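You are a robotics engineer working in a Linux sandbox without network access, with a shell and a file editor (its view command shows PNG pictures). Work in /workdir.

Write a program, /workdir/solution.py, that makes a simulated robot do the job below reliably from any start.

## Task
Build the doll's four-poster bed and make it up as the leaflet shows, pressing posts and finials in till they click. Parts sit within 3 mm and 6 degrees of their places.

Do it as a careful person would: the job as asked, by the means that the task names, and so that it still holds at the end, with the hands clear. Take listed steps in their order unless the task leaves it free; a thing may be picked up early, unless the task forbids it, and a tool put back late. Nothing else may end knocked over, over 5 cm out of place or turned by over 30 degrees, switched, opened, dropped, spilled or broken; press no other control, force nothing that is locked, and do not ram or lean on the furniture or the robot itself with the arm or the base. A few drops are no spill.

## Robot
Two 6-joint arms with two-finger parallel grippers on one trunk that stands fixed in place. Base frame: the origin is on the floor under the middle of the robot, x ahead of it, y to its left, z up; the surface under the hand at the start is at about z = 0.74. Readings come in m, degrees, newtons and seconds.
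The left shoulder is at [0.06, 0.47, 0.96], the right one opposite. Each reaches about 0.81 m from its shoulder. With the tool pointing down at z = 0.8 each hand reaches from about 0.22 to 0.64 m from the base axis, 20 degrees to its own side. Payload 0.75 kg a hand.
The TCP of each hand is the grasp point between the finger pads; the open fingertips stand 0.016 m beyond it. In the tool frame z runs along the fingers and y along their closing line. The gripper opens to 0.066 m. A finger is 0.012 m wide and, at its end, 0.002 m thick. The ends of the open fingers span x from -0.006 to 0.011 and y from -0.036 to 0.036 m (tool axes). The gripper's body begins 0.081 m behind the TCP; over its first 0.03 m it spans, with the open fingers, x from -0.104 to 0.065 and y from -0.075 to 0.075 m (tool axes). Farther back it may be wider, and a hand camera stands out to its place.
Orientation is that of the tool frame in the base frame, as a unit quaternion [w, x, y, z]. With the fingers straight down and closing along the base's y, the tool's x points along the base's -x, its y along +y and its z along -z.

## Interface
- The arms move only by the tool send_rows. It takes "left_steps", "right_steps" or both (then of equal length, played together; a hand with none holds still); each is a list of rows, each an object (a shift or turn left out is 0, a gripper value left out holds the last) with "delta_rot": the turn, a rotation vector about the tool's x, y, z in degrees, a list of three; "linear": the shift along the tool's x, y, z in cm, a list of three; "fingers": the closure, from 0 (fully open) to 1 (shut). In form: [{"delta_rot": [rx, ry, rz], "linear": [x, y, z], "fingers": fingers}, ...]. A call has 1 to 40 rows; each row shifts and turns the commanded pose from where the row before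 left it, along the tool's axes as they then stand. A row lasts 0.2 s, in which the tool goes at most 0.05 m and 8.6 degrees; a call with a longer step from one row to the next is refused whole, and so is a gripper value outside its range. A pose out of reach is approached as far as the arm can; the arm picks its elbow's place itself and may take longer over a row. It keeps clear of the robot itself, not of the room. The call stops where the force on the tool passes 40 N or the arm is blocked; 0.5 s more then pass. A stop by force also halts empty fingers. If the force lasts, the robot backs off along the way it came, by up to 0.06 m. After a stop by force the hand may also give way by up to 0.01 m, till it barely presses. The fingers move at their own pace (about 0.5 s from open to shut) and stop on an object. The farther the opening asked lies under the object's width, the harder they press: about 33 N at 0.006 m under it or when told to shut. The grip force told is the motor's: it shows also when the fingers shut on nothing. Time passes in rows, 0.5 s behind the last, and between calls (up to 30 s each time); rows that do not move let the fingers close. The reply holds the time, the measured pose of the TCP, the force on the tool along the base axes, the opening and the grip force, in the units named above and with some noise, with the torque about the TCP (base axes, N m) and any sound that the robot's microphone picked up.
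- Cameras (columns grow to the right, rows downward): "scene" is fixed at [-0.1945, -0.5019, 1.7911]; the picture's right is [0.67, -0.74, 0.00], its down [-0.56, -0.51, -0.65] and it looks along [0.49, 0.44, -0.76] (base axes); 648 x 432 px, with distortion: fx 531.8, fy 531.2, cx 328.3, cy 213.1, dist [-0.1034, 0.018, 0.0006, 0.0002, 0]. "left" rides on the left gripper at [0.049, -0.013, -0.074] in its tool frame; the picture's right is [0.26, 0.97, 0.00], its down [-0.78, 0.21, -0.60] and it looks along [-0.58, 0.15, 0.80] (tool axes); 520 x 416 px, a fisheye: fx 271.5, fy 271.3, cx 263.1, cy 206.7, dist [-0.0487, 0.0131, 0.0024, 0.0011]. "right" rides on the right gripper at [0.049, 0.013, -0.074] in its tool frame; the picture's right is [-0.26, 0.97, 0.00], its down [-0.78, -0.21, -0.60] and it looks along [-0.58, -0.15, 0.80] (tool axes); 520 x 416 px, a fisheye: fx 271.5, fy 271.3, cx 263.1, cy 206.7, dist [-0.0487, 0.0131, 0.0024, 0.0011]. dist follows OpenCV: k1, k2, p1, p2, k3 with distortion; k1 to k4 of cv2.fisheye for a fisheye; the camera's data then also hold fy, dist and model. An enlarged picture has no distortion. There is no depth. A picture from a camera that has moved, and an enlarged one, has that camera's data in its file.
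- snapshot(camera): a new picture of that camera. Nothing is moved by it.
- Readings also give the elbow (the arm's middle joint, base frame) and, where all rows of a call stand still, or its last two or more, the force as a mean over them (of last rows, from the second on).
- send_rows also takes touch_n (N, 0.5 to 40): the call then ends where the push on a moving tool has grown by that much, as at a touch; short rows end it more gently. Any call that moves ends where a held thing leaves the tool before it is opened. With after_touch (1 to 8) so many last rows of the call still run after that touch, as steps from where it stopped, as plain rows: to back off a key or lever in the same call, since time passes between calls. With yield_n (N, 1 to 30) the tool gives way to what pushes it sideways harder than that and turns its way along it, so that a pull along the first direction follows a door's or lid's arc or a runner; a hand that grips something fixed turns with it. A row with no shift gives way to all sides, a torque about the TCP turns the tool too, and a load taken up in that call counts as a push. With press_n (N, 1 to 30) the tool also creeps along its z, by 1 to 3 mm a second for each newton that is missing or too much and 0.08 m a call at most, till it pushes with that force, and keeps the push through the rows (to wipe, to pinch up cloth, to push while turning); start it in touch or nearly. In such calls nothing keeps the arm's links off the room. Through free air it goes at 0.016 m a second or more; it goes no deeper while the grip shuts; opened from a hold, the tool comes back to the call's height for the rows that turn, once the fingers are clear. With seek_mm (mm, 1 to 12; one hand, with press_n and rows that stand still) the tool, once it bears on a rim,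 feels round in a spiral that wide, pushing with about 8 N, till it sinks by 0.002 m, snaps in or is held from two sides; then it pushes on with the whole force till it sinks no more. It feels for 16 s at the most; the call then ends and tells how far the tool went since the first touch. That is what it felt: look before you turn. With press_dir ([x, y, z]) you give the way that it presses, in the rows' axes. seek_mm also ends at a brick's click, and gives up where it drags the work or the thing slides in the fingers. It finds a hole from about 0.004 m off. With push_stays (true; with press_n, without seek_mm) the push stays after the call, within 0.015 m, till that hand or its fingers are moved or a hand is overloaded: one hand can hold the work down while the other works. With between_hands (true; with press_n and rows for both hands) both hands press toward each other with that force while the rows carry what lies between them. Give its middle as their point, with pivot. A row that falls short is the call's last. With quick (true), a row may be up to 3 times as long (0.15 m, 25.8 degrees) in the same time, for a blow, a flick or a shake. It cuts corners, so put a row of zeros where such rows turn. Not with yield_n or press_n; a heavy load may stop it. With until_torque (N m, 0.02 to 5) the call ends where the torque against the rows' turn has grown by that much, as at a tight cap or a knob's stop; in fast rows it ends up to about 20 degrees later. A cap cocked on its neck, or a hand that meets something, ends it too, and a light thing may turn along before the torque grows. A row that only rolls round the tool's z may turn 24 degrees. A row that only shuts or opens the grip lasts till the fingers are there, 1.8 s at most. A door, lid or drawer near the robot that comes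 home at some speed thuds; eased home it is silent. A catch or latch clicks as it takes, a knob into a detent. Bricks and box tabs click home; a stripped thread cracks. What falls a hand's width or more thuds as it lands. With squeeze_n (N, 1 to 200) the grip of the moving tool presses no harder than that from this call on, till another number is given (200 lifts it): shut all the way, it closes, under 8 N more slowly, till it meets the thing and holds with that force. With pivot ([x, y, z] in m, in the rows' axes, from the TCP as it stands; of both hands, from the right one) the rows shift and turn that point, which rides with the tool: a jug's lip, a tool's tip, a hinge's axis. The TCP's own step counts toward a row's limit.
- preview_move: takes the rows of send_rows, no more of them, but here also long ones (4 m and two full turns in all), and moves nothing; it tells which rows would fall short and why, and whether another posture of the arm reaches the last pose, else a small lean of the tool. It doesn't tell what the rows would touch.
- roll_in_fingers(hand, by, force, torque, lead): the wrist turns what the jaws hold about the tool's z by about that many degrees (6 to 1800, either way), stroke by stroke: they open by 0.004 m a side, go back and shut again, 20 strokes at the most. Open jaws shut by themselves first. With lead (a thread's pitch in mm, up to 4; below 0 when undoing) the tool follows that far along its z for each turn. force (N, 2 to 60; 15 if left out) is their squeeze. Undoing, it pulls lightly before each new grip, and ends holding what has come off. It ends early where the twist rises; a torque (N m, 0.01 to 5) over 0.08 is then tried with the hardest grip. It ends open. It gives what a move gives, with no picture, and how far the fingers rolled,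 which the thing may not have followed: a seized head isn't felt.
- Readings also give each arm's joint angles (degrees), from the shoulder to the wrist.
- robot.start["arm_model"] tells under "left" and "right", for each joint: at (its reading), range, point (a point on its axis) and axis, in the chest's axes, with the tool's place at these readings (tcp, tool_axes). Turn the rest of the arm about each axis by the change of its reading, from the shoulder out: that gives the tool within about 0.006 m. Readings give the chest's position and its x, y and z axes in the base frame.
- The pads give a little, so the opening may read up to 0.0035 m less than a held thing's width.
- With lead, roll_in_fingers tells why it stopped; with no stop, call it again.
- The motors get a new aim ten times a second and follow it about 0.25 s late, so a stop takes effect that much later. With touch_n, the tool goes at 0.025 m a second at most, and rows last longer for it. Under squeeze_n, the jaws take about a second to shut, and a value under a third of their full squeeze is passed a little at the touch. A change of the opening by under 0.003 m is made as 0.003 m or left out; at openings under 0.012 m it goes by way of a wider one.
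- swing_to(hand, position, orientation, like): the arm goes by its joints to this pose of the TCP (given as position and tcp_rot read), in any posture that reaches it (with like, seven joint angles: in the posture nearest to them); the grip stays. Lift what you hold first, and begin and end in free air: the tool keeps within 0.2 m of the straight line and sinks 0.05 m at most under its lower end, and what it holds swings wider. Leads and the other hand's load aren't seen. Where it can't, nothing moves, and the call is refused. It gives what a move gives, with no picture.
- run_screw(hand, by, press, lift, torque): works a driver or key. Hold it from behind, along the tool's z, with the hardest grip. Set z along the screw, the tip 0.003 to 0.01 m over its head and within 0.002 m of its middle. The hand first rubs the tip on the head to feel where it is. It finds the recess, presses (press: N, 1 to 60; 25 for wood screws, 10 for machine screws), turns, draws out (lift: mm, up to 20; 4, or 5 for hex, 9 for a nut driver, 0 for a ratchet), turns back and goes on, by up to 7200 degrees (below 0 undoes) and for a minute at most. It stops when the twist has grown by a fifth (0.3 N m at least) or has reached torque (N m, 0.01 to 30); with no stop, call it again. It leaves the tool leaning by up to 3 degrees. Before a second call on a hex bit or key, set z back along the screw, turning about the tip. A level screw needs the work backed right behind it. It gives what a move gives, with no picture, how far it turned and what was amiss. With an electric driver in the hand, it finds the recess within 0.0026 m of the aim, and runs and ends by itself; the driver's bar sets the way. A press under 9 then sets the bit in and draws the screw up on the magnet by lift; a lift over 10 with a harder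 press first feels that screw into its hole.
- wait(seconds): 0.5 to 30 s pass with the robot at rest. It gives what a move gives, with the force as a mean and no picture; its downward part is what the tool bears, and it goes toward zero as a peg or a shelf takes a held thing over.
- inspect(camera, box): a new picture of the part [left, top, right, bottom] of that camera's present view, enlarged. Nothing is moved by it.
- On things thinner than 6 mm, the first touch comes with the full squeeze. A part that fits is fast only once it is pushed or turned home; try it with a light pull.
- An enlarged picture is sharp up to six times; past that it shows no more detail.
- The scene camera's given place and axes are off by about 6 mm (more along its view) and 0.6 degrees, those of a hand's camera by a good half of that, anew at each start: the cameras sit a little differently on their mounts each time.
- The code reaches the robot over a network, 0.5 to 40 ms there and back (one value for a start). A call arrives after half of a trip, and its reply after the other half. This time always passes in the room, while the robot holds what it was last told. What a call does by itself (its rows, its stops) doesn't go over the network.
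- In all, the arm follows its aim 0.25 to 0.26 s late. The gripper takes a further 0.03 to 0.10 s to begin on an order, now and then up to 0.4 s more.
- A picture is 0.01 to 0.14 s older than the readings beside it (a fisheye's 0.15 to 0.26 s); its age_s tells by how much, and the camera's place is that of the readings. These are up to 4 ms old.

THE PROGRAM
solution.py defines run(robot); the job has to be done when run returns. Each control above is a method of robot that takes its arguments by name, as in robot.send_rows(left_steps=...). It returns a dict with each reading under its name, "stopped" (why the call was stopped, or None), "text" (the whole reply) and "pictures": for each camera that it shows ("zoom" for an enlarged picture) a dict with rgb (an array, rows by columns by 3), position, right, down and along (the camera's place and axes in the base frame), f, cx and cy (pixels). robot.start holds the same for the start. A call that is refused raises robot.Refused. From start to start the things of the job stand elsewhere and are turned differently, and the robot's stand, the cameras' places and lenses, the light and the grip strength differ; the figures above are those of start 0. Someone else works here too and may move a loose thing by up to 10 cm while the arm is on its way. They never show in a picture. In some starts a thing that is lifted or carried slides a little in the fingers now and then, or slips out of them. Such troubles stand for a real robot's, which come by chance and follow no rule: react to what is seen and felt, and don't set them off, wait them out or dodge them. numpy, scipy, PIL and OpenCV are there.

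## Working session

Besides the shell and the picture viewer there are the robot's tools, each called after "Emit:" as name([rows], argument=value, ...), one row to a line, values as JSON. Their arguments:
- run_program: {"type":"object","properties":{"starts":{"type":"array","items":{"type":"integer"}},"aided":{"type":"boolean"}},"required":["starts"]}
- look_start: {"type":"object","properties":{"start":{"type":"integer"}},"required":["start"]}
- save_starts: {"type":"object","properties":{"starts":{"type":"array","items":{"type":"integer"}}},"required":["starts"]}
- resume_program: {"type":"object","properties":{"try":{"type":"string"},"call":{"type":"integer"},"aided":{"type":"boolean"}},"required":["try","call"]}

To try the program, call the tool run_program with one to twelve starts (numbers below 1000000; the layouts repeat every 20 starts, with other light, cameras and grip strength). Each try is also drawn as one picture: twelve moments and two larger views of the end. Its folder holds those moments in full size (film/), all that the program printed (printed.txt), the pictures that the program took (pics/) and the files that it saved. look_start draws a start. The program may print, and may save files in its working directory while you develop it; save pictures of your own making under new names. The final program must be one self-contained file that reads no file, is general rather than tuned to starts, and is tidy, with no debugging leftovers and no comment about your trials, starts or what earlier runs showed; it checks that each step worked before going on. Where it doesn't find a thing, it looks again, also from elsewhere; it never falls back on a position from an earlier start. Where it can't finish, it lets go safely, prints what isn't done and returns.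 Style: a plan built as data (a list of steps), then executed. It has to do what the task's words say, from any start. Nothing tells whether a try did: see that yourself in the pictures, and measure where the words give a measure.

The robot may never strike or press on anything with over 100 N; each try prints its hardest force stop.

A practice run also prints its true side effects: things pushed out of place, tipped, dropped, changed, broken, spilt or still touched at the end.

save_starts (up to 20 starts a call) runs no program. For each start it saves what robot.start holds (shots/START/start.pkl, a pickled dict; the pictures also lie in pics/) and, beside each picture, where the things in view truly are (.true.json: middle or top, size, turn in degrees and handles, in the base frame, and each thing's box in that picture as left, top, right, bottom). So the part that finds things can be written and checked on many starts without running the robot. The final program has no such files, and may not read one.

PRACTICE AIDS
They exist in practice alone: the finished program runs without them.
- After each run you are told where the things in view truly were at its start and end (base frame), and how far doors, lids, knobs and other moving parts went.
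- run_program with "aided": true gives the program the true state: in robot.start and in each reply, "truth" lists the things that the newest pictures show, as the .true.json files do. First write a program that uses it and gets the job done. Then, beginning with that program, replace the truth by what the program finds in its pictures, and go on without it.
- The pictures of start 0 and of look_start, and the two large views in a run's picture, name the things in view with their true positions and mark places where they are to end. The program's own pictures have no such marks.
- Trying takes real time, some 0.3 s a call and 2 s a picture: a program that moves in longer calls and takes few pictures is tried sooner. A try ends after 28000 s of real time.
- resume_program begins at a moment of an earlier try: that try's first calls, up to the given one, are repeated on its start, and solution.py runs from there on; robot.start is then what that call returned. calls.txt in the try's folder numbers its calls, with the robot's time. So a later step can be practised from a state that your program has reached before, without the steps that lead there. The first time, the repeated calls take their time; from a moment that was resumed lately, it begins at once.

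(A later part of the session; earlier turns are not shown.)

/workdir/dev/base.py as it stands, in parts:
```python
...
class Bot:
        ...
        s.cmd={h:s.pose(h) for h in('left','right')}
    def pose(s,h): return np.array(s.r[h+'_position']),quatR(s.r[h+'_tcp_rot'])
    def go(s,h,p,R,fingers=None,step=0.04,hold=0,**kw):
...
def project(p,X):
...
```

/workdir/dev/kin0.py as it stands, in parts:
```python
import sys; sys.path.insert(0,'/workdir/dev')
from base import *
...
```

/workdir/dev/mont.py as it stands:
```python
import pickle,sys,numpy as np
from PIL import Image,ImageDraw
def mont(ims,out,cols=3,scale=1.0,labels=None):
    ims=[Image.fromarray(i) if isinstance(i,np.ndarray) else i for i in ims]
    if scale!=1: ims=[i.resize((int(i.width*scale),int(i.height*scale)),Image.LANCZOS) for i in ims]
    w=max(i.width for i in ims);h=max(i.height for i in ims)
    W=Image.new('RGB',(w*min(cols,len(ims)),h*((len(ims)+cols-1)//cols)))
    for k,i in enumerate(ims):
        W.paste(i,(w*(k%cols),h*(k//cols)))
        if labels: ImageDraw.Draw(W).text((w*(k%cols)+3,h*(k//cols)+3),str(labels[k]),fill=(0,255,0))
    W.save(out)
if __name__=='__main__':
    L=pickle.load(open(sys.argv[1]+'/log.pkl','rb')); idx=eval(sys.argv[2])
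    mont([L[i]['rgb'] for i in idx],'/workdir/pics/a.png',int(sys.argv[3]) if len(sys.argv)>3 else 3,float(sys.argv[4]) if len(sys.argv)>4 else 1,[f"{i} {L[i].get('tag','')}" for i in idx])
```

View /workdir/pics/a.png

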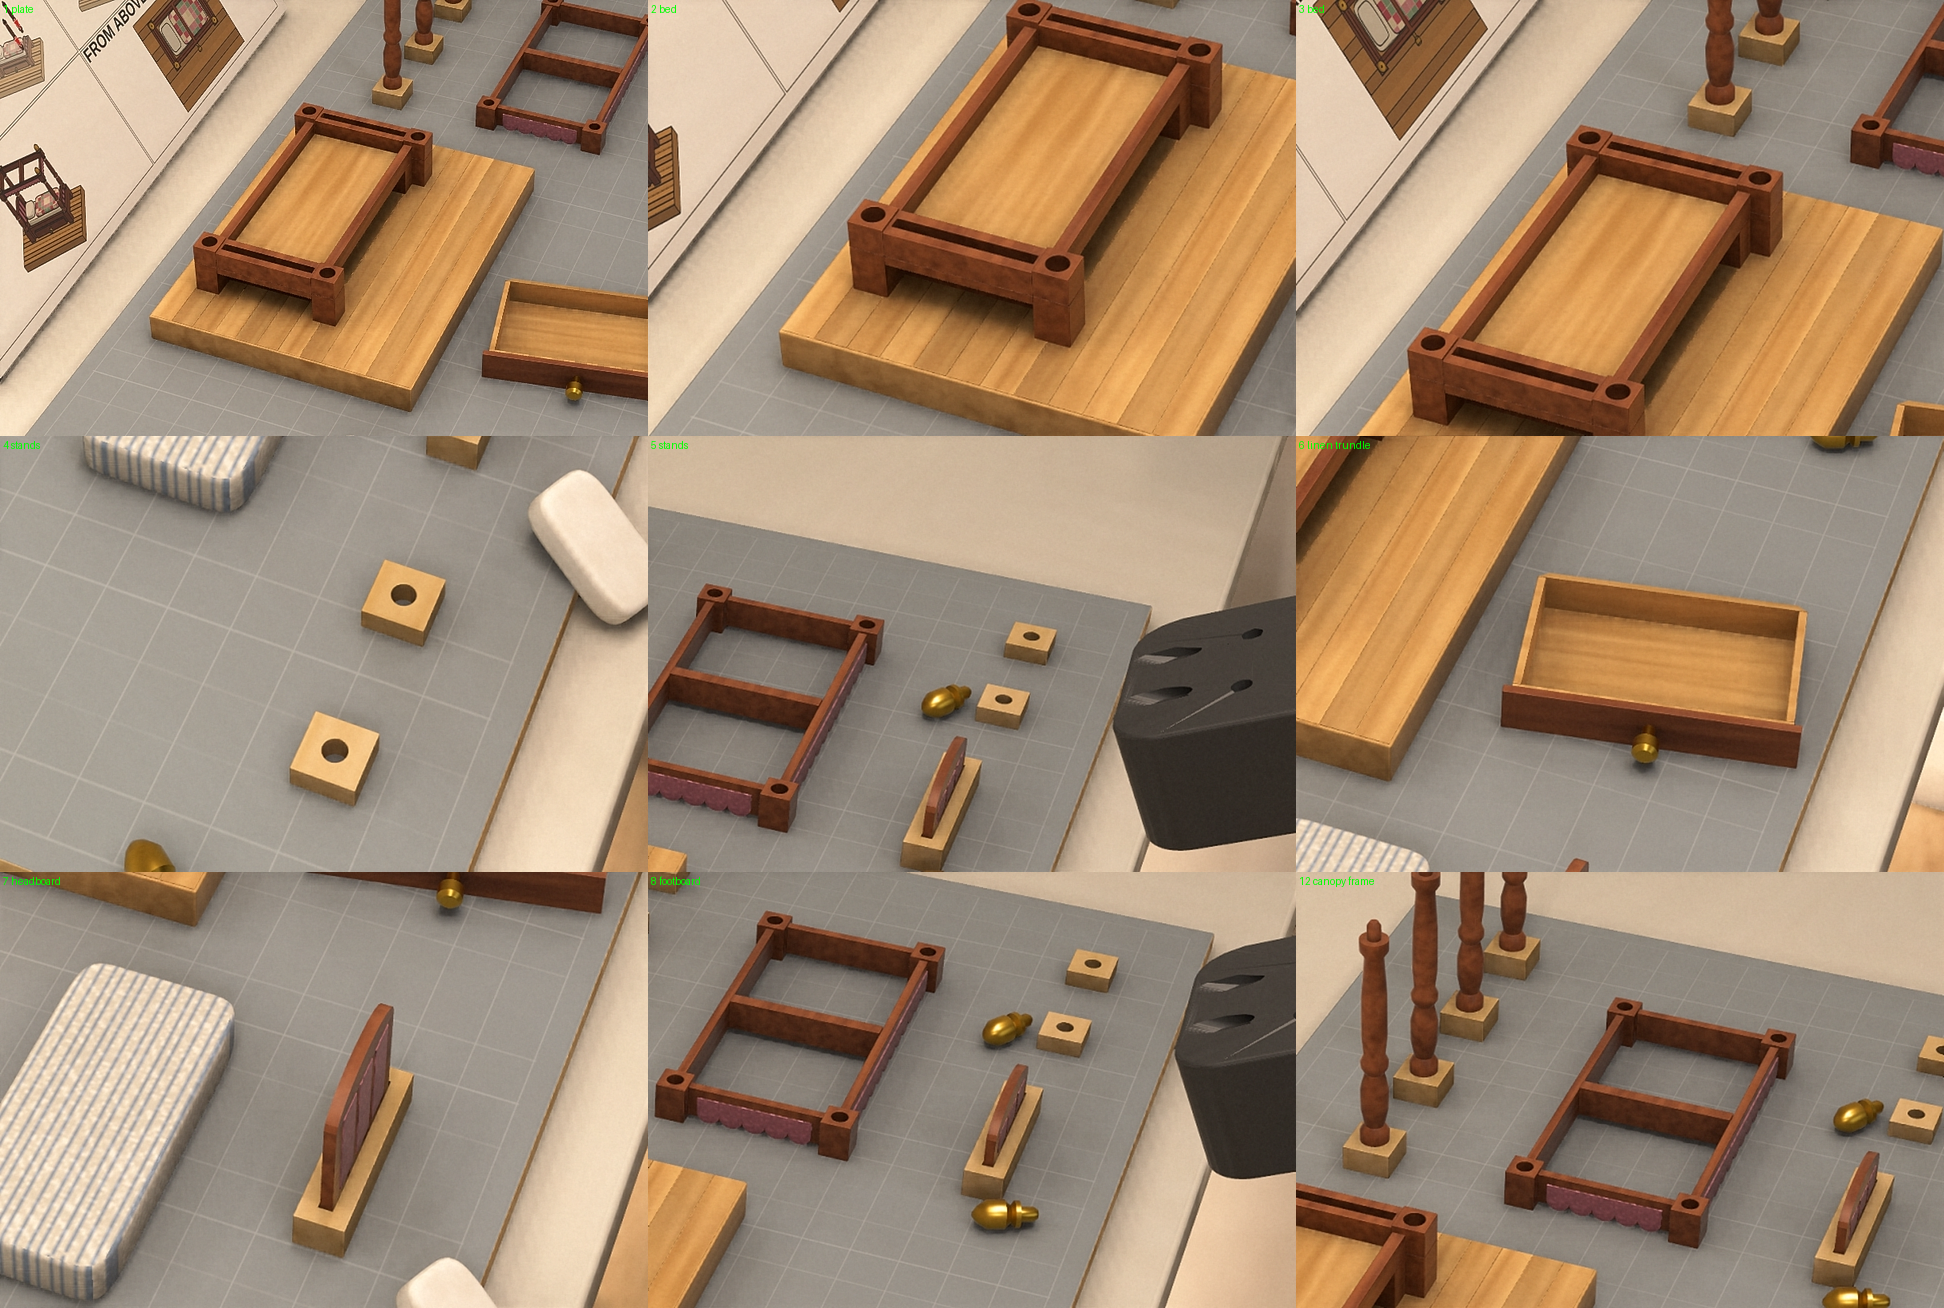

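```bash
cd /workdir; cat > dev/pick.py <<'E'
import sys; sys.path.insert(0,'/workdir/dev')
from base import *
from scipy.optimize import least_squares
L=pickle.load(open('runs/006_start4/log.pkl','rb')); O=np.array([0.5,0.02,0.749])
def cam(p,d):
    q=dict(p); R=Rot.from_rotvec(d[3:]).as_matrix(); q['position']=p['position']+d[:3]-O
    for k in('right','down','along'): q[k]=R@p[k]
    return q
def back(p,u,z=None,x=None,y=None):
    d=p['along']+p['right']*(u[0]-p['cx'])/p['f']+p['down']*(u[1]-p['cy'])/p['f']
    k,v=(2,z) if z is not None else (0,x) if x is not None else (1,y)
    return p['position']+d*(v-p['position'][k])/d[k]
# picture index, pixel, point
obs=[(1,(153,338),(0.133,0.105,0)),(1,(411,411),(-0.025,0.105,0)),(1,(532,188),(-0.025,-0.105,0)),(5,(1151-648,606-436),(-0.16,-0.39,0)),(8,(1214-648,933-872),(-0.16,-0.39,0))]
r=least_squares(lambda d:np.r_[np.concatenate([project(cam(L[i],d),X)[0]-u for i,u,X in obs]),d[:3]/0.006,d[3:]/0.01],np.zeros(6)); d=r.x; print(d,r.fun.round(1))
def P(i,u,**k):
    off=np.array([648*((idx.index(i))%3),436*(idx.index(i)//3)])
    return (back(cam(L[i],d),np.array(u)-off,**k)*1000).round(1)
idx=[1,2,3,4,5,6,7,8,12]
print('plate top',P(1,(150,318),y=0.105),P(1,(411,390),y=0.105))
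print('holes',[P(2,u,z=0.05) for u in[(873,214),(1057,263),(1029,9),(1198,49)]])
print('block',[P(2,u,z=0.05) for u in[(847,223),(884,232),(863,199),(1032,273),(1071,282),(1085,255)]])
print('slot',[P(2,u,z=0.05) for u in[(895,222),(899,215),(1034,257),(1037,250)]])
print('stands',[P(4,u,z=0.008) for u in[(404,594),(335,750),(290,769),(355,787),(380,728),(317,711)]],P(4,(354,804),z=0))
print('stands',[P(5,u,z=0.008) for u in[(1031,636),(1003,699)]])
print('hb holder',[P(7,u,z=0.012) for u in[(293,1216),(344,1229),(413,1075)]],P(7,(343,1258),z=0))
print('post holder',[P(12,u,z=0.012) for u in[(1343,1148),(1389,1157),(1407,1128)]],P(12,(1389,1177),z=0))
E
python3 dev/pick.py; python3 dev/mont.py runs/006_start2 "[2,6,12,13,14,15]"; cp pics/a.png pics/b.png;  python3 dev/mont.py runs/006_start17 "[2,3,6,7,8,13]"
```

```text
[-0.0011  0.0094  0.0054 -0.0071 -0.0051  0.0122] [-1.1 -0.8  0.   0.1  1.8  1.8  0.2 -0.6 -0.7 -0.2 -0.2  1.6  0.9 -0.7 -0.5  1.2]
plate top [132.7 105.   14.7] [-24.9 105.   15.9]
holes [array([110.7,  69.4,  50. ]), array([38.7, 69.6, 50. ]), array([110.9, -67.3,  50. ]), array([ 39.2, -67.1,  50. ])]
block [array([117. ,  77.3,  50. ]), array([102.5,  76.9,  50. ]), array([117.9,  63.1,  50. ]), array([44.6, 77.7, 50. ]), array([30.1, 77. , 50. ]), array([31.3, 62. , 50. ])]
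slot [array([101.4,  70.5,  50. ]), array([101.8,  66.4,  50. ]), array([47.5, 69.6, 50. ]), array([48.1, 65.7, 50. ])]
stands [array([-116.,  277.,    8.]), array([-115.9,  332.2,    8. ]), array([-106.6,  342.3,    8. ]), array([-125.2,  340.7,    8. ]), array([-125.1,  321.1,    8. ]), array([-106.7,  322.6,    8. ])] [-125.1  341.     0. ]
stands [array([-115.5, -330.1,    8. ]), array([-115.4, -274.8,    8. ])]
hb holder [array([-102.5,  220.5,   12. ]), array([-118.5,  219.4,   12. ]), array([-118.9,  152.9,   12. ])] [-119.1  220.7    0. ]
post holder [array([ 104.4, -152.3,   12. ]), array([  83.7, -153.3,   12. ]), array([  84.6, -176.5,   12. ])] [  84.5 -155.5    0. ]
```

View /workdir/pics/b.png

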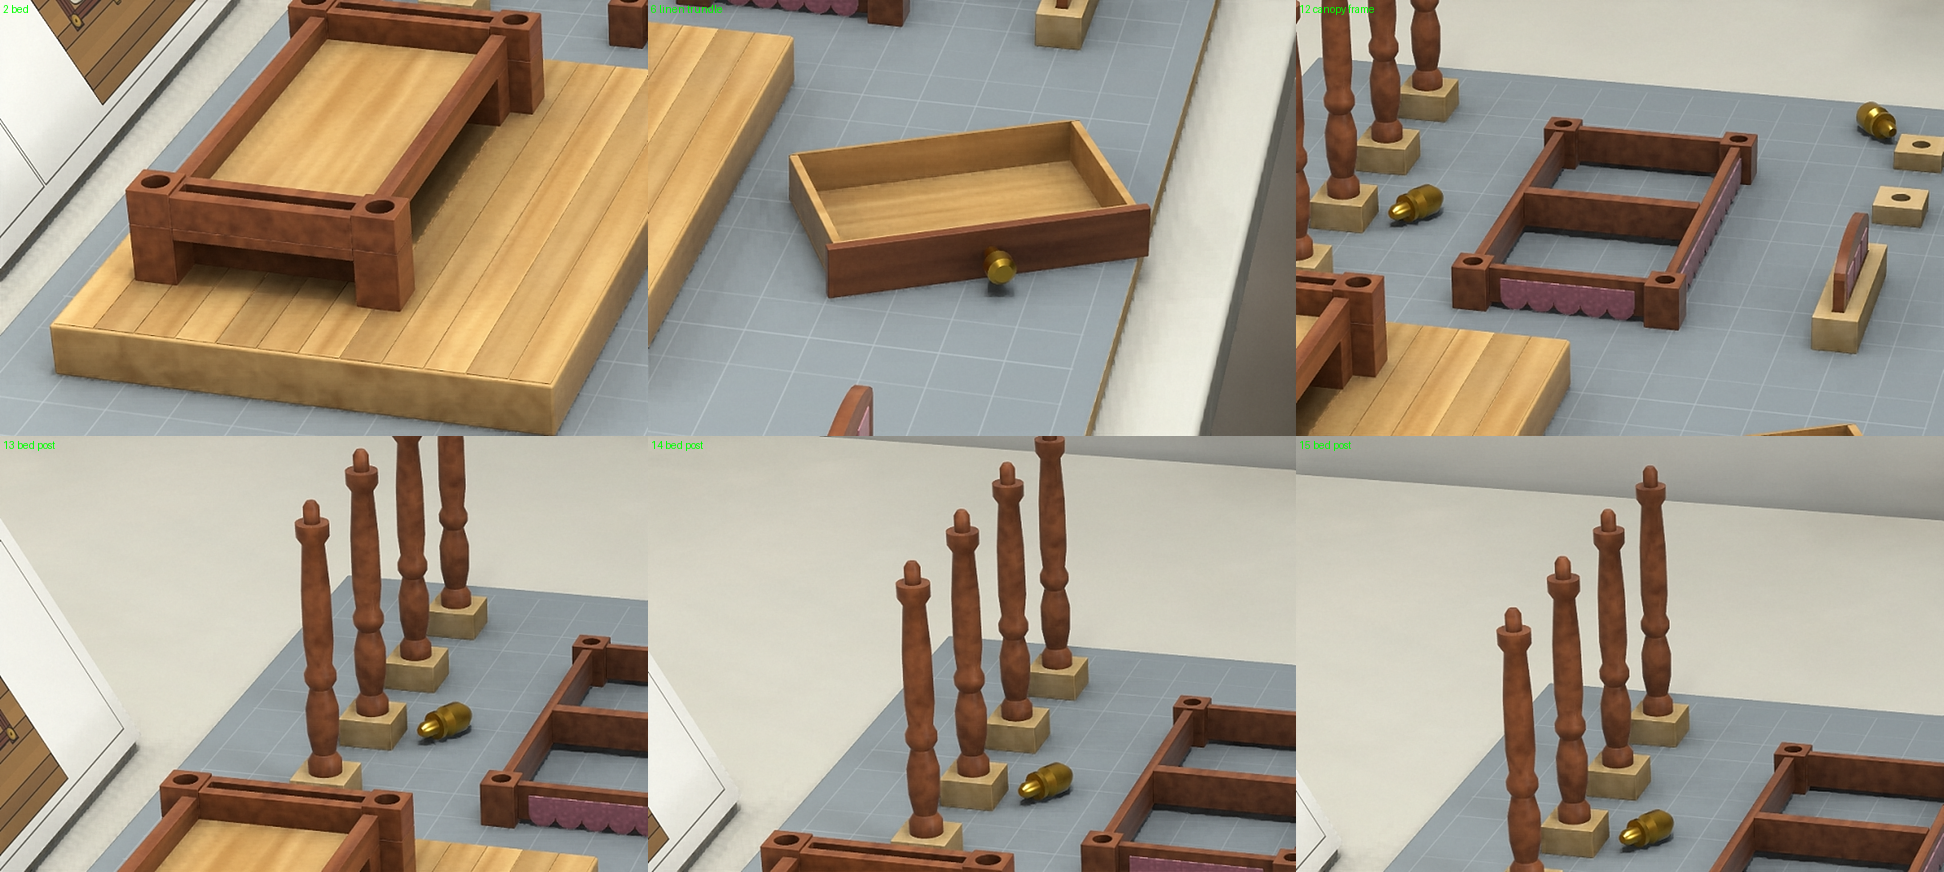

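View /workdir/pics/a.png

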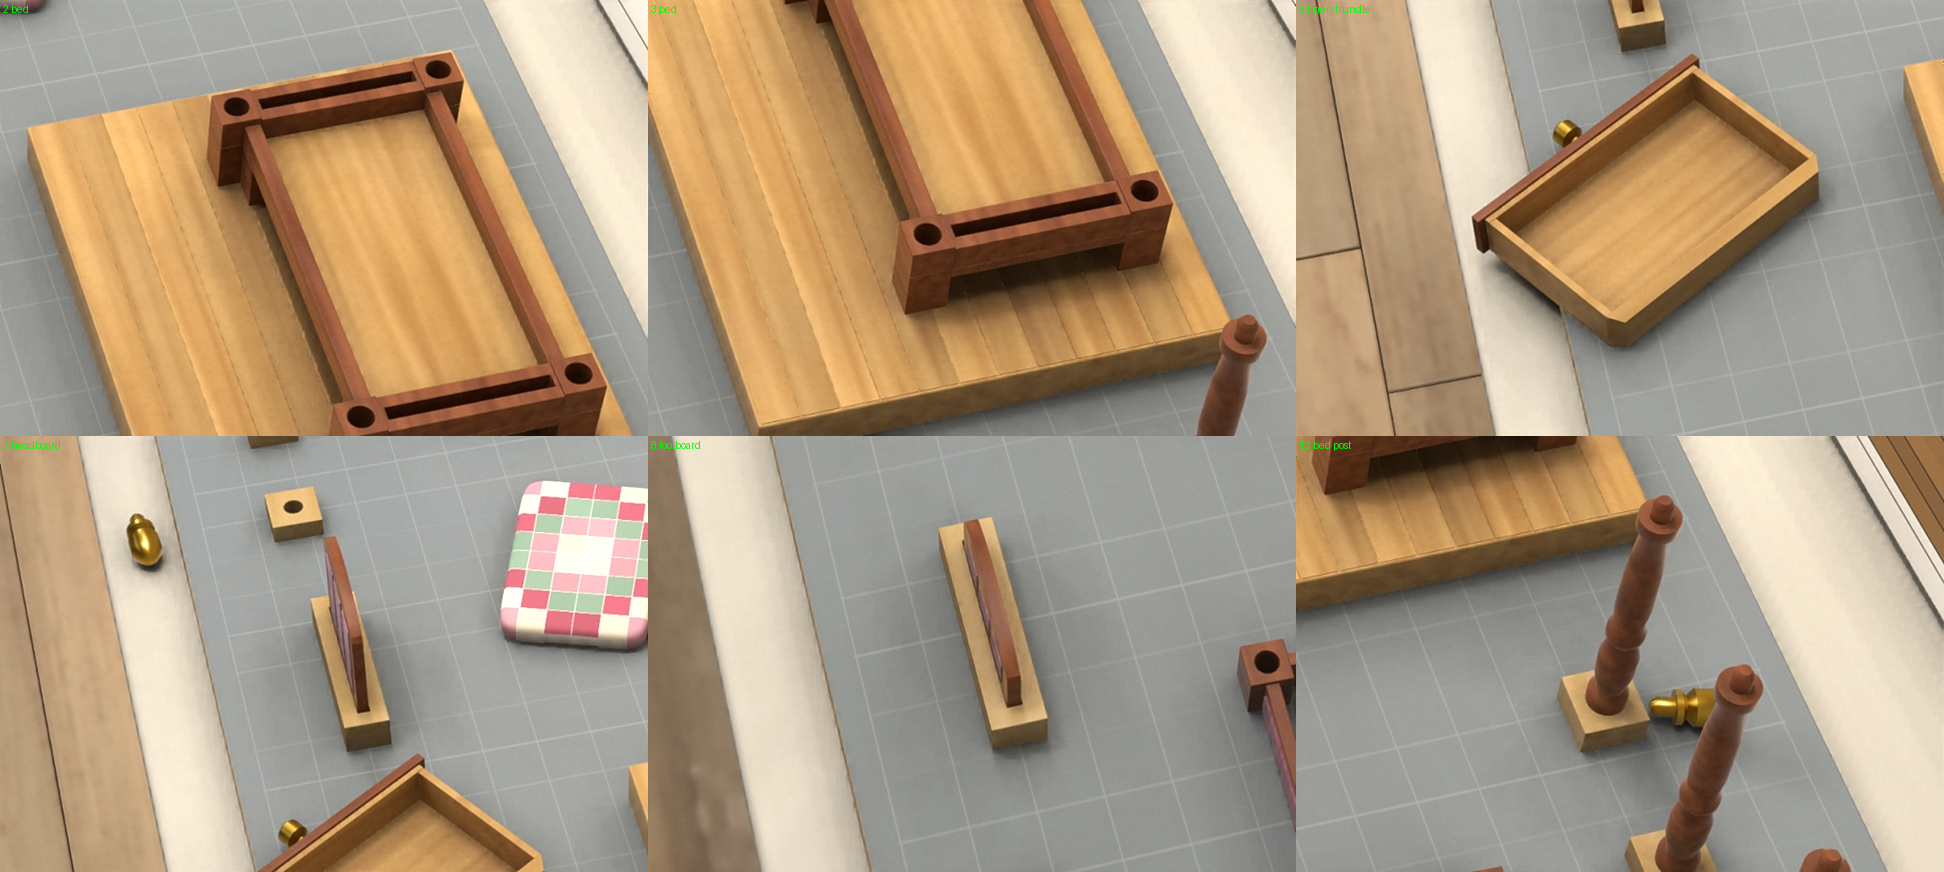

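```bash
mkdir -p /workdir/src; cd /workdir; cat > src/a_math.py <<'E'
import itertools

import cv2
import numpy as np
from scipy import ndimage
from scipy.spatial import ConvexHull
from scipy.spatial.transform import Rotation

# ---------------------------------------------------------------- frames
MM = 1e-3
X, Y, Z = np.eye(3)


def unit(v):
    v = np.asarray(v, float)
    return v / np.maximum(np.linalg.norm(v, axis=-1, keepdims=True), 1e-12)


def norm(v):
    return np.linalg.norm(v, axis=-1)


def turn(axis, degrees):
    return Rotation.from_rotvec(unit(axis) * np.radians(degrees)).as_matrix()


def rotvec(R):
    return Rotation.from_matrix(R[:3, :3]).as_rotvec()


def frame(p=(0, 0, 0), R=np.eye(3)):
    T = np.eye(4)
    T[:3, :3], T[:3, 3] = R, p
    return T


def inv(T):
    return frame(-T[:3, :3].T @ T[:3, 3], T[:3, :3].T)


def apply(T, P):
    return np.asarray(P) @ T[:3, :3].T + T[:3, 3]


def shifted(T, d):
    return frame(T[:3, 3] + d, T[:3, :3])


def nudged(T, d):
    """T shifted by d[:3] and turned about its own origin by d[3:], both in the outer axes."""
    return frame(T[:3, 3] + d[:3], Rotation.from_rotvec(d[3:]).as_matrix() @ T[:3, :3])


def gap(A, B):
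    """The nudge that takes A to B."""
    return np.r_[B[:3, 3] - A[:3, 3], rotvec(B[:3, :3] @ A[:3, :3].T)]


def between(a, b):
    """The least rotation that takes direction a to direction b."""
    c = np.cross(a, b)
    return turn(c, np.degrees(np.arctan2(norm(c), np.dot(a, b))))


def angle(a, b):
    return np.degrees(np.arccos(np.clip(np.dot(unit(a), unit(b)), -1, 1)))
E
cat > src/b_solid.py <<'E'


# ---------------------------------------------------------------- solids and bodies
class Solid:
    """A convex piece of one material, given by its corner points in mm."""

    def __init__(self, points, material):
        self.material = material
        self.points = np.asarray(points, float) * MM
        hull = ConvexHull(self.points)
        planes = hull.equations
        self.planes = planes[np.unique(planes.round(6) + 0.0, axis=0, return_index=True)[1]]
        face, corner = np.nonzero(hull.neighbors > np.arange(len(planes))[:, None])
        sides = np.stack([planes[face, :3], planes[hull.neighbors[face, corner], :3]], 1)
        ends = np.stack([hull.simplices[face, (corner + 1) % 3], hull.simplices[face, (corner + 2) % 3]], 1)
        real = (sides[:, 0] * sides[:, 1]).sum(1) < 0.9999
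        self.ends, self.sides = self.points[ends[real]], sides[real]
        self.centre = (self.points.min(0) + self.points.max(0)) / 2
        self.radius = norm(self.points - self.centre).max()

    def hit(self, origin, rays):
        """Where rays from origin enter the solid (inf if they miss), and the normal there."""
        slope = rays @ self.planes[:, :3].T
        slope[np.abs(slope) < 1e-9] = 1e-9
        t = -(self.planes[:, :3] @ origin + self.planes[:, 3]) / slope
        enter = np.where(slope < 0, t, -np.inf)
        face = enter.argmax(1)
        t_in = enter[np.arange(len(rays)), face]
        inside = (t_in < np.where(slope > 0, t, np.inf).min(1)) & (t_in > 0)
        return np.where(inside, t_in, np.inf), self.planes[face, :3]


def box(x, y, z, material):
    return Solid(list(itertools.product(x, y, z)), material)


def about(middle, half):
    return middle - half, middle + half


def ring(radius, z, at=(0, 0), n=24):
    a = np.arange(n) * 2 * np.pi / n
    return np.c_[at[0] + radius * np.cos(a), at[1] + radius * np.sin(a), np.full(n, z)]


def bore(at, z, radius):
    """The dark mouth of a round hole."""
    return Solid(np.r_[ring(radius, z, at), ring(radius, z + 0.02, at)], "hole")


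def turned(material, *pieces):
    """A body of revolution about z, from convex pieces of its (z, radius) outline."""
    return [Solid(np.concatenate([ring(r, z) for z, r in piece]), material) for piece in pieces]


def cushion(size, corner, edge, material):
    """A box with rounded upright corners and rounded upper and lower edges."""
    points = []
    for a, b in itertools.product(np.radians(np.arange(0, 91, 22.5)), np.radians([0, 30, 60, 90])):
        r = corner - edge + edge * np.cos(b)
        points.append([size[0] / 2 - corner + r * np.cos(a), size[1] / 2 - corner + r * np.sin(a),
                       size[2] / 2 - edge + edge * np.sin(b)])
    signs = np.array(list(itertools.product((-1, 1), repeat=3)))
    return Solid((np.array(points)[:, None] * signs).reshape(-1, 3) + [0, 0, size[2] / 2], material)


class Body:
    """Solids that move together, with their pose on the board."""

    def __init__(self, solids, pose=np.eye(4)):
        self.solids, self.pose = solids, pose


def cast(bodies, origin, rays):
    """For each ray: the distance to the first solid, its material and normal, and its body's number."""
    depth, normal = np.full(len(rays), np.inf), np.zeros((len(rays), 3))
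    material, owner = np.full(len(rays), "", "U10"), np.full(len(rays), -1)
    for number, body in enumerate(bodies):
        R = body.pose[:3, :3]
        o, d = apply(inv(body.pose), origin), rays @ R
        centres = np.array([s.centre for s in body.solids]) - o
        radii = np.array([s.radius for s in body.solids])
        near = (centres ** 2).sum(1)[:, None] - (centres @ d.T) ** 2 < radii[:, None] ** 2
        for solid, row in zip(body.solids, near):
            i = np.flatnonzero(row)
            if len(i):
                t, n = solid.hit(o, d[i])
                first = t < depth[i]
                i = i[first]
                depth[i], normal[i], material[i], owner[i] = t[first], n[first] @ R.T, solid.material, number
    return depth, material, normal, owner
E
cat > dev/view0.py <<'E'
import pickle,sys
exec(open('/workdir/src/a_math.py').read()); exec(open('/workdir/src/b_solid.py').read())
np.set_printoptions(precision=4,suppress=True,linewidth=200)
sys.path.insert(0,'/workdir/dev')
from mont import mont
class View:
    def __init__(s,p,O=np.zeros(3)):
        s.rgb=p['rgb']; s.f=np.array([p['f'],p.get('fy',p['f'])]); s.c=np.array([p['cx'],p['cy']])
        s.k=p['dist'] if p.get('model')=='fisheye' else None
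        R=Rotation.from_matrix(np.c_[p['right'],p['down'],p['along']]).as_matrix()
        s.pose=frame(p['position']-O,R); s.img=cv2.GaussianBlur(s.rgb.astype(np.float32),(0,0),0.7)
    def project(s,P,pose=None):
        C=apply(inv(s.pose if pose is None else pose),P)
        if s.k is None: return C[...,:2]/np.maximum(C[...,2:],1e-3)*s.f+s.c
        r=norm(C[...,:2]); a=np.arctan2(r,C[...,2])
        return C[...,:2]*(a*np.polyval([*s.k[::-1],1],a*a)/np.maximum(r,1e-9))[...,None]*s.f+s.c
    def rays(s,u):
        x=(u-s.c)/s.f
        if s.k is None: d=unit(np.c_[x,np.ones(len(x))])
        else:
            r=norm(x); a=r.copy()
            for _ in range(5): a=r/np.polyval([*s.k[::-1],1],a*a)
            d=np.c_[unit(x)*np.sin(a)[:,None],np.cos(a)]
        return d@s.pose[:3,:3].T
    def inside(s,u,m=3): return (u>m).all(-1)&(u<np.array(s.rgb.shape[1::-1])-1-m).all(-1)
    def sample(s,u): return cv2.remap(s.img,u[...,0].astype(np.float32),u[...,1].astype(np.float32),cv2.INTER_LINEAR,borderMode=cv2.BORDER_REPLICATE)
def outline(v,bodies,which,step=5,side=1.5):
    o=v.pose[:3,3]; P=[];T=[];B=[];S=[];I=[]
    for b in which:
        body=bodies[b]; ol=apply(inv(body.pose),o)
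        for si,s in enumerate(body.solids):
            facing=np.einsum('esk,ek->es',s.sides,ol-s.ends[:,0])>0
            keep=(facing[:,0]!=facing[:,1])|(facing.all(1)&((s.sides[:,0]*s.sides[:,1]).sum(1)<0.7))
            e=apply(body.pose,s.ends[keep]); L=norm(e[:,1]-e[:,0])
            n=L/norm(e.mean(1)-o)*v.f[0]/step
            cum=np.r_[0,np.cumsum(n)]; t=np.arange(0.5,cum[-1]); i=np.searchsorted(cum,t)-1
            f=((t-cum[i])/n[i])[:,None]
            P.append(e[i,0]*(1-f)+e[i,1]*f);T.append(unit(e[i,1]-e[i,0]));B.append(np.full(len(i),b));S.append(np.full(len(i),si))
    P,T,B,S=map(np.concatenate,(P,T,B,S))
    u=v.project(P); ok=v.inside(u,6)&(apply(inv(v.pose),P)[:,2]>0.02); P,T,B,S,u=P[ok],T[ok],B[ok],S[ok],u[ok]
    t=unit(v.project(P+T*1e-4)-u); n=t[:,::-1]*[1,-1]
    d,m,nn,ow=cast(bodies,o,v.rays(np.r_[u-side*n,u+side*n,u-0.1*n,u+0.1*n])); N=len(P)
    d,m,nn=d.reshape(4,N),m.reshape(4,N),nn.reshape(4,N,3); dist=norm(P-o)
    vis=(d[2:].min(0)>dist-0.002)&(np.abs(d[2:]-dist).min(0)<0.002)
    diff=(m[0]!=m[1])|((nn[0]*nn[1]).sum(1)<0.6)
    ok=vis&diff&(m[0]==m[2])&(m[1]==m[3])&((m[2]!=m[3])|((nn[2]*nn[3]).sum(1)<0.6))
    return dict(P=P[ok],T=T[ok],B=B[ok],S=S[ok],u=u[ok],n=n[ok],m=m[:2,ok])
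def search(v,E,W):
    s=np.arange(-W-2,W+2.01,0.5); u,n=E['u'],E['n']; t=n[:,::-1]*[1,-1]
    pr=np.mean([v.sample(u[:,None]+s[None,:,None]*n[:,None]+k*t[:,None]) for k in(-1.5,0,1.5)],0)
    g=norm(pr[:,2:]-pr[:,:-2]); s=s[1:-1]
    pk=(g[:,1:-1]>=g[:,2:])&(g[:,1:-1]>g[:,:-2]); sc=np.where(pk,g[:,1:-1],0)*np.exp(-0.5*(s[1:-1]/W*1.5)**2)
    i=sc.argmax(1)+1; r=np.arange(len(u)); a,b,c=g[r,i-1],g[r,i],g[r,i+1]
    off=s[i]+0.25*(a-c)/np.minimum(a-2*b+c,-1e-6)
    return off,np.where(sc.max(1)>0,np.clip(b/15,0,1)**2,0)
def draw(v,E,k=2,off=None):
    im=cv2.resize(v.rgb,None,fx=k,fy=k,interpolation=cv2.INTER_CUBIC)
    for j,u in enumerate(E['u']): cv2.circle(im,tuple(((u+0.5)*k*16-8).astype(int)),10,(0,255,0) if off is None or abs(off[j])<1 else (0,120,255),-1,cv2.LINE_AA,4)
    return im
E
cat > dev/geofit.py <<'E'
exec(open('/workdir/dev/view0.py').read())
G=dict(plate_z=16,px0=-25,px1=133,py=105,bx=75,hx=35.5,hy=68,blk=7.5,top=50,hr=4.3,er=6,erz1=49,erz0=34,slx=27.3,sly=2.3,sr0=28.5,sr1=33.5,srz1=47,srz0=35,deck=39,gy0=50,gy1=55,gx=33,
 phx=95,ph=10.5,phz=12,fx=-115,fy0=275,fy1=330,fh=9,fhz=8,fr=3.3,bhx=8,bhy=34,bhz=11)
PM=(-1,1)
def fixed(g):
    S=[box(about(0,160),about(0,390),(-9,-0.01),'pine'),box(about(0,160),about(0,390),(-0.01,0),'mat'),box((g['px0'],g['px1']),about(0,g['py']),(0,g['plate_z']),'pine')]
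    bx=g['bx']
    for a in PM:
        for b in PM:
            c=(bx+a*g['hx'],b*g['hy']); S+=[box(about(c[0],g['blk']),about(c[1],g['blk']),(g['plate_z'],g['top']),'mahogany'),bore(c,g['top'],g['hr'])]
        S+=[box(about(bx,g['hx']-g['blk']),about(a*g['hy'],g['er']),(g['erz0'],g['erz1']),'mahogany'),box(about(bx,g['slx']),about(a*g['hy'],g['sly']),(g['erz1'],g['erz1']+0.02),'hole'),
            box((bx+a*g['sr0'],bx+a*g['sr1']),about(0,g['hy']-g['er']),(g['srz0'],g['srz1']),'mahogany'),
            box(about(bx,g['gx']),(a*g['gy0'],a*g['gy1']),(g['plate_z'],g['srz0']),'mahogany'),
            box(about(-110,g['bhx']),about(a*185,g['bhy']),(0,g['bhz']),'pine')]
        for y in (g['fy0'],g['fy1']): S+=[box(about(g['fx'],g['fh']),about(a*y,g['fh']),(0,g['fhz']),'pine'),bore((g['fx'],a*y),g['fhz'],g['fr'])]
    S.append(box(about(bx,g['sr0']),about(0,g['hy']-g['er']),(g['srz0'],g['deck']),'pine'))
    for k in range(4): S.append(box(about(g['phx'],g['ph']),about(-165-58*k,g['ph']),(0,g['phz']),'pine'))
    return S
def load(runs):
    sets=[]
    for r in runs:
        L=pickle.load(open(f'/workdir/runs/{r}/log.pkl','rb')); tr=L[0]['truth']; tr=tr if isinstance(tr,list) else tr['things']
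        b=[t for t in tr if 'grey' in t['name']][0]['centre']; O=np.array([b[0],b[1],0.749])
        sets.append(dict(V=[View(l,O) for l in L[1:]],tags=[l['tag'] for l in L[1:]],tr=tr,O=O))
    return sets
def bary(S0,S1,E):
    # displacement of samples when the solids' corner points move
    D=np.zeros_like(E['P'])
    for si in np.unique(E['S']):
        a,b=S0[si].points,S1[si].points
        if np.abs(a-b).max()<1e-9: continue
        A=np.linalg.lstsq(np.c_[a-a.mean(0),np.ones(len(a))],b-a,rcond=None)[0]; m=E['S']==si
        D[m]=np.c_[E['P'][m]-a.mean(0),np.ones(m.sum())]@A
    return D
if __name__=='__main__':
    sets=load(['006_start2','006_start4','006_start11','006_start17']); keys=[k for k in G if k not in('px0','px1','py','top')]
    for it,W in enumerate([25,25,20,15,12,8,8,5,5,4,3,3,3]):
        S0=fixed(G); geo=it>=4; Sk=[fixed({**G,k:G[k]+0.1}) for k in keys] if geo else []
        n=6*len(sets)+len(Sk); H=np.eye(n)*1e-2; g=np.zeros(n); stat=[]
        for j,s in enumerate(sets):
            for v in s['V']:
                E=outline(v,[Body(S0)],[0],step=8 if it<4 else 5)
                if len(E['u'])<10: continue
                off,w=search(v,E,W); J=np.zeros((len(off),n))
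                for k in range(6): J[:,6*j+k]=((v.project(E['P'],nudged(v.pose,np.eye(6)[k]*1e-5))-E['u'])*E['n']).sum(1)*100
                for k,S1 in enumerate(Sk): J[:,6*len(sets)+k]=((v.project(E['P']+bary(S0,S1,E))-E['u'])*E['n']).sum(1)*10
                w=w/(1+(off/(W/3))**2)**2; H+=J.T@(J*w[:,None]); g+=J.T@(w*off); stat.append(off[w>0.1])
        d=np.linalg.solve(H+np.diag(np.r_[np.tile([3,3,3,1,1,1],len(sets)),np.full(len(Sk),3)]),g)
        for j,s in enumerate(sets):
            for v in s['V']: v.pose=nudged(v.pose,d[6*j:6*j+6]*1e-3)
        for k,key in enumerate(keys if geo else []): G[key]+=d[6*len(sets)+k]
        print(W,np.median(np.abs(np.concatenate(stat))).round(2),len(np.concatenate(stat)))
    print({k:round(float(v),2) for k,v in G.items()})
    pickle.dump([s['V'][0].pose for s in sets],open('/workdir/dev/scene_poses.pkl','wb'))
    ims=[]
    for j,i in[(0,1),(1,2),(3,1),(2,2)]:
        v=sets[j]['V'][i]; E=outline(v,[Body(fixed(G))],[0],step=3); ims.append(draw(v,E,1.5))
    mont(ims,'/workdir/pics/a.png',2)
E
time python3 dev/geofit.py
```

```text
Traceback (most recent call last):
  File "/workdir/dev/geofit.py", line 36, in <module>
    sets=load(['006_start2','006_start4','006_start11','006_start17']); keys=[k for k in G if k not in('px0','px1','py','top')]
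  File "/workdir/dev/geofit.py", line 23, in load
    b=[t for t in tr if 'grey' in t['name']][0]['centre']; O=np.array([b[0],b[1],0.749])
      ~~~~~~~~~~~~~~~~~~~~~~~~~~~~~~~~~~~~~~^^^
IndexError: list index out of range

real	0m1.160s
user	0m0.958s
sys	0m0.244s
```

View /workdir/pics/a.png

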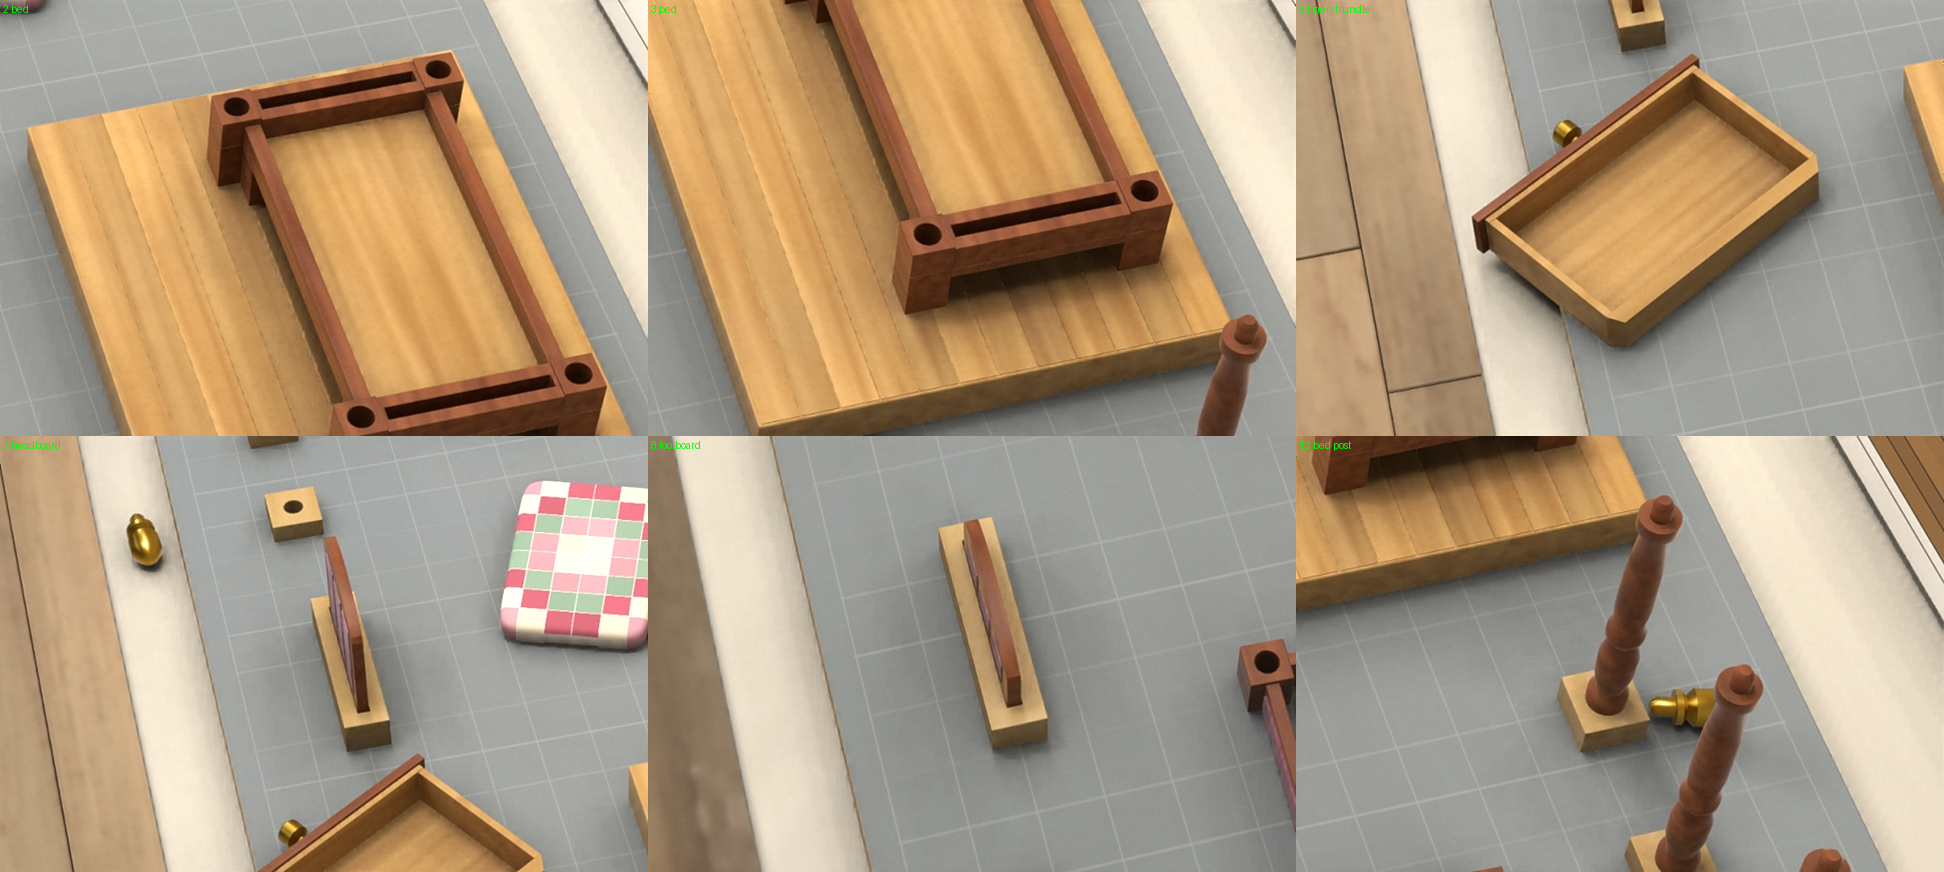

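```bash
cd /workdir; cat >> dev/view0.py <<'E'
import json
def truth(start):
    T={}
    for c in ['scene','left','right']:
        for t in json.load(open(f'/workdir/shots/{start%20}/pics/000_{c}.true.json'))['things']: T[(t['name'],tuple(t['centre']))]=t
    tr=list(T.values()); b=[t for t in tr if 'grey' in t['name']][0]['centre']
    return tr,np.array([b[0],b[1],0.749])
E
python3 - <<'E'
s=open('/workdir/dev/geofit.py').read()
s=s.replace("tr=L[0]['truth']; tr=tr if isinstance(tr,list) else tr['things']\n        b=[t for t in tr if 'grey' in t['name']][0]['centre']; O=np.array([b[0],b[1],0.749])","tr,O=truth(int(r.split('start')[1]))")
open('/workdir/dev/geofit.py','w').write(s)
E
time python3 dev/geofit.py
```

```text
25 6.37 20869
25 5.09 24471
20 2.8 25940
15 1.29 25950
12 0.91 41217
8 0.53 40428
8 0.41 40601
5 0.33 39024
5 0.3 38869
4 0.28 38070
3 0.26 36645
3 0.25 36593
3 0.24 36746
{'plate_z': 17.58, 'px0': -25.0, 'px1': 133.0, 'py': 105.0, 'bx': 75.05, 'hx': 36.04, 'hy': 68.01, 'blk': 6.89, 'top': 50.0, 'hr': 4.26, 'er': 5.11, 'erz1': 49.24, 'erz0': 30.83, 'slx': 27.67, 'sly': 2.42, 'sr0': 29.62, 'sr1': 35.01, 'srz1': 47.15, 'srz0': 36.85, 'deck': 38.39, 'gy0': 51.7, 'gy1': 59.31, 'gx': 31.7, 'phx': 95.1, 'ph': 10.52, 'phz': 11.61, 'fx': -115.07, 'fy0': 275.01, 'fy1': 330.08, 'fh': 9.61, 'fhz': 8.1, 'fr': 3.7, 'bhx': 8.24, 'bhy': 33.8, 'bhz': 12.97}
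real	0m43.591s
user	1m12.771s
sys	0m0.739s
```

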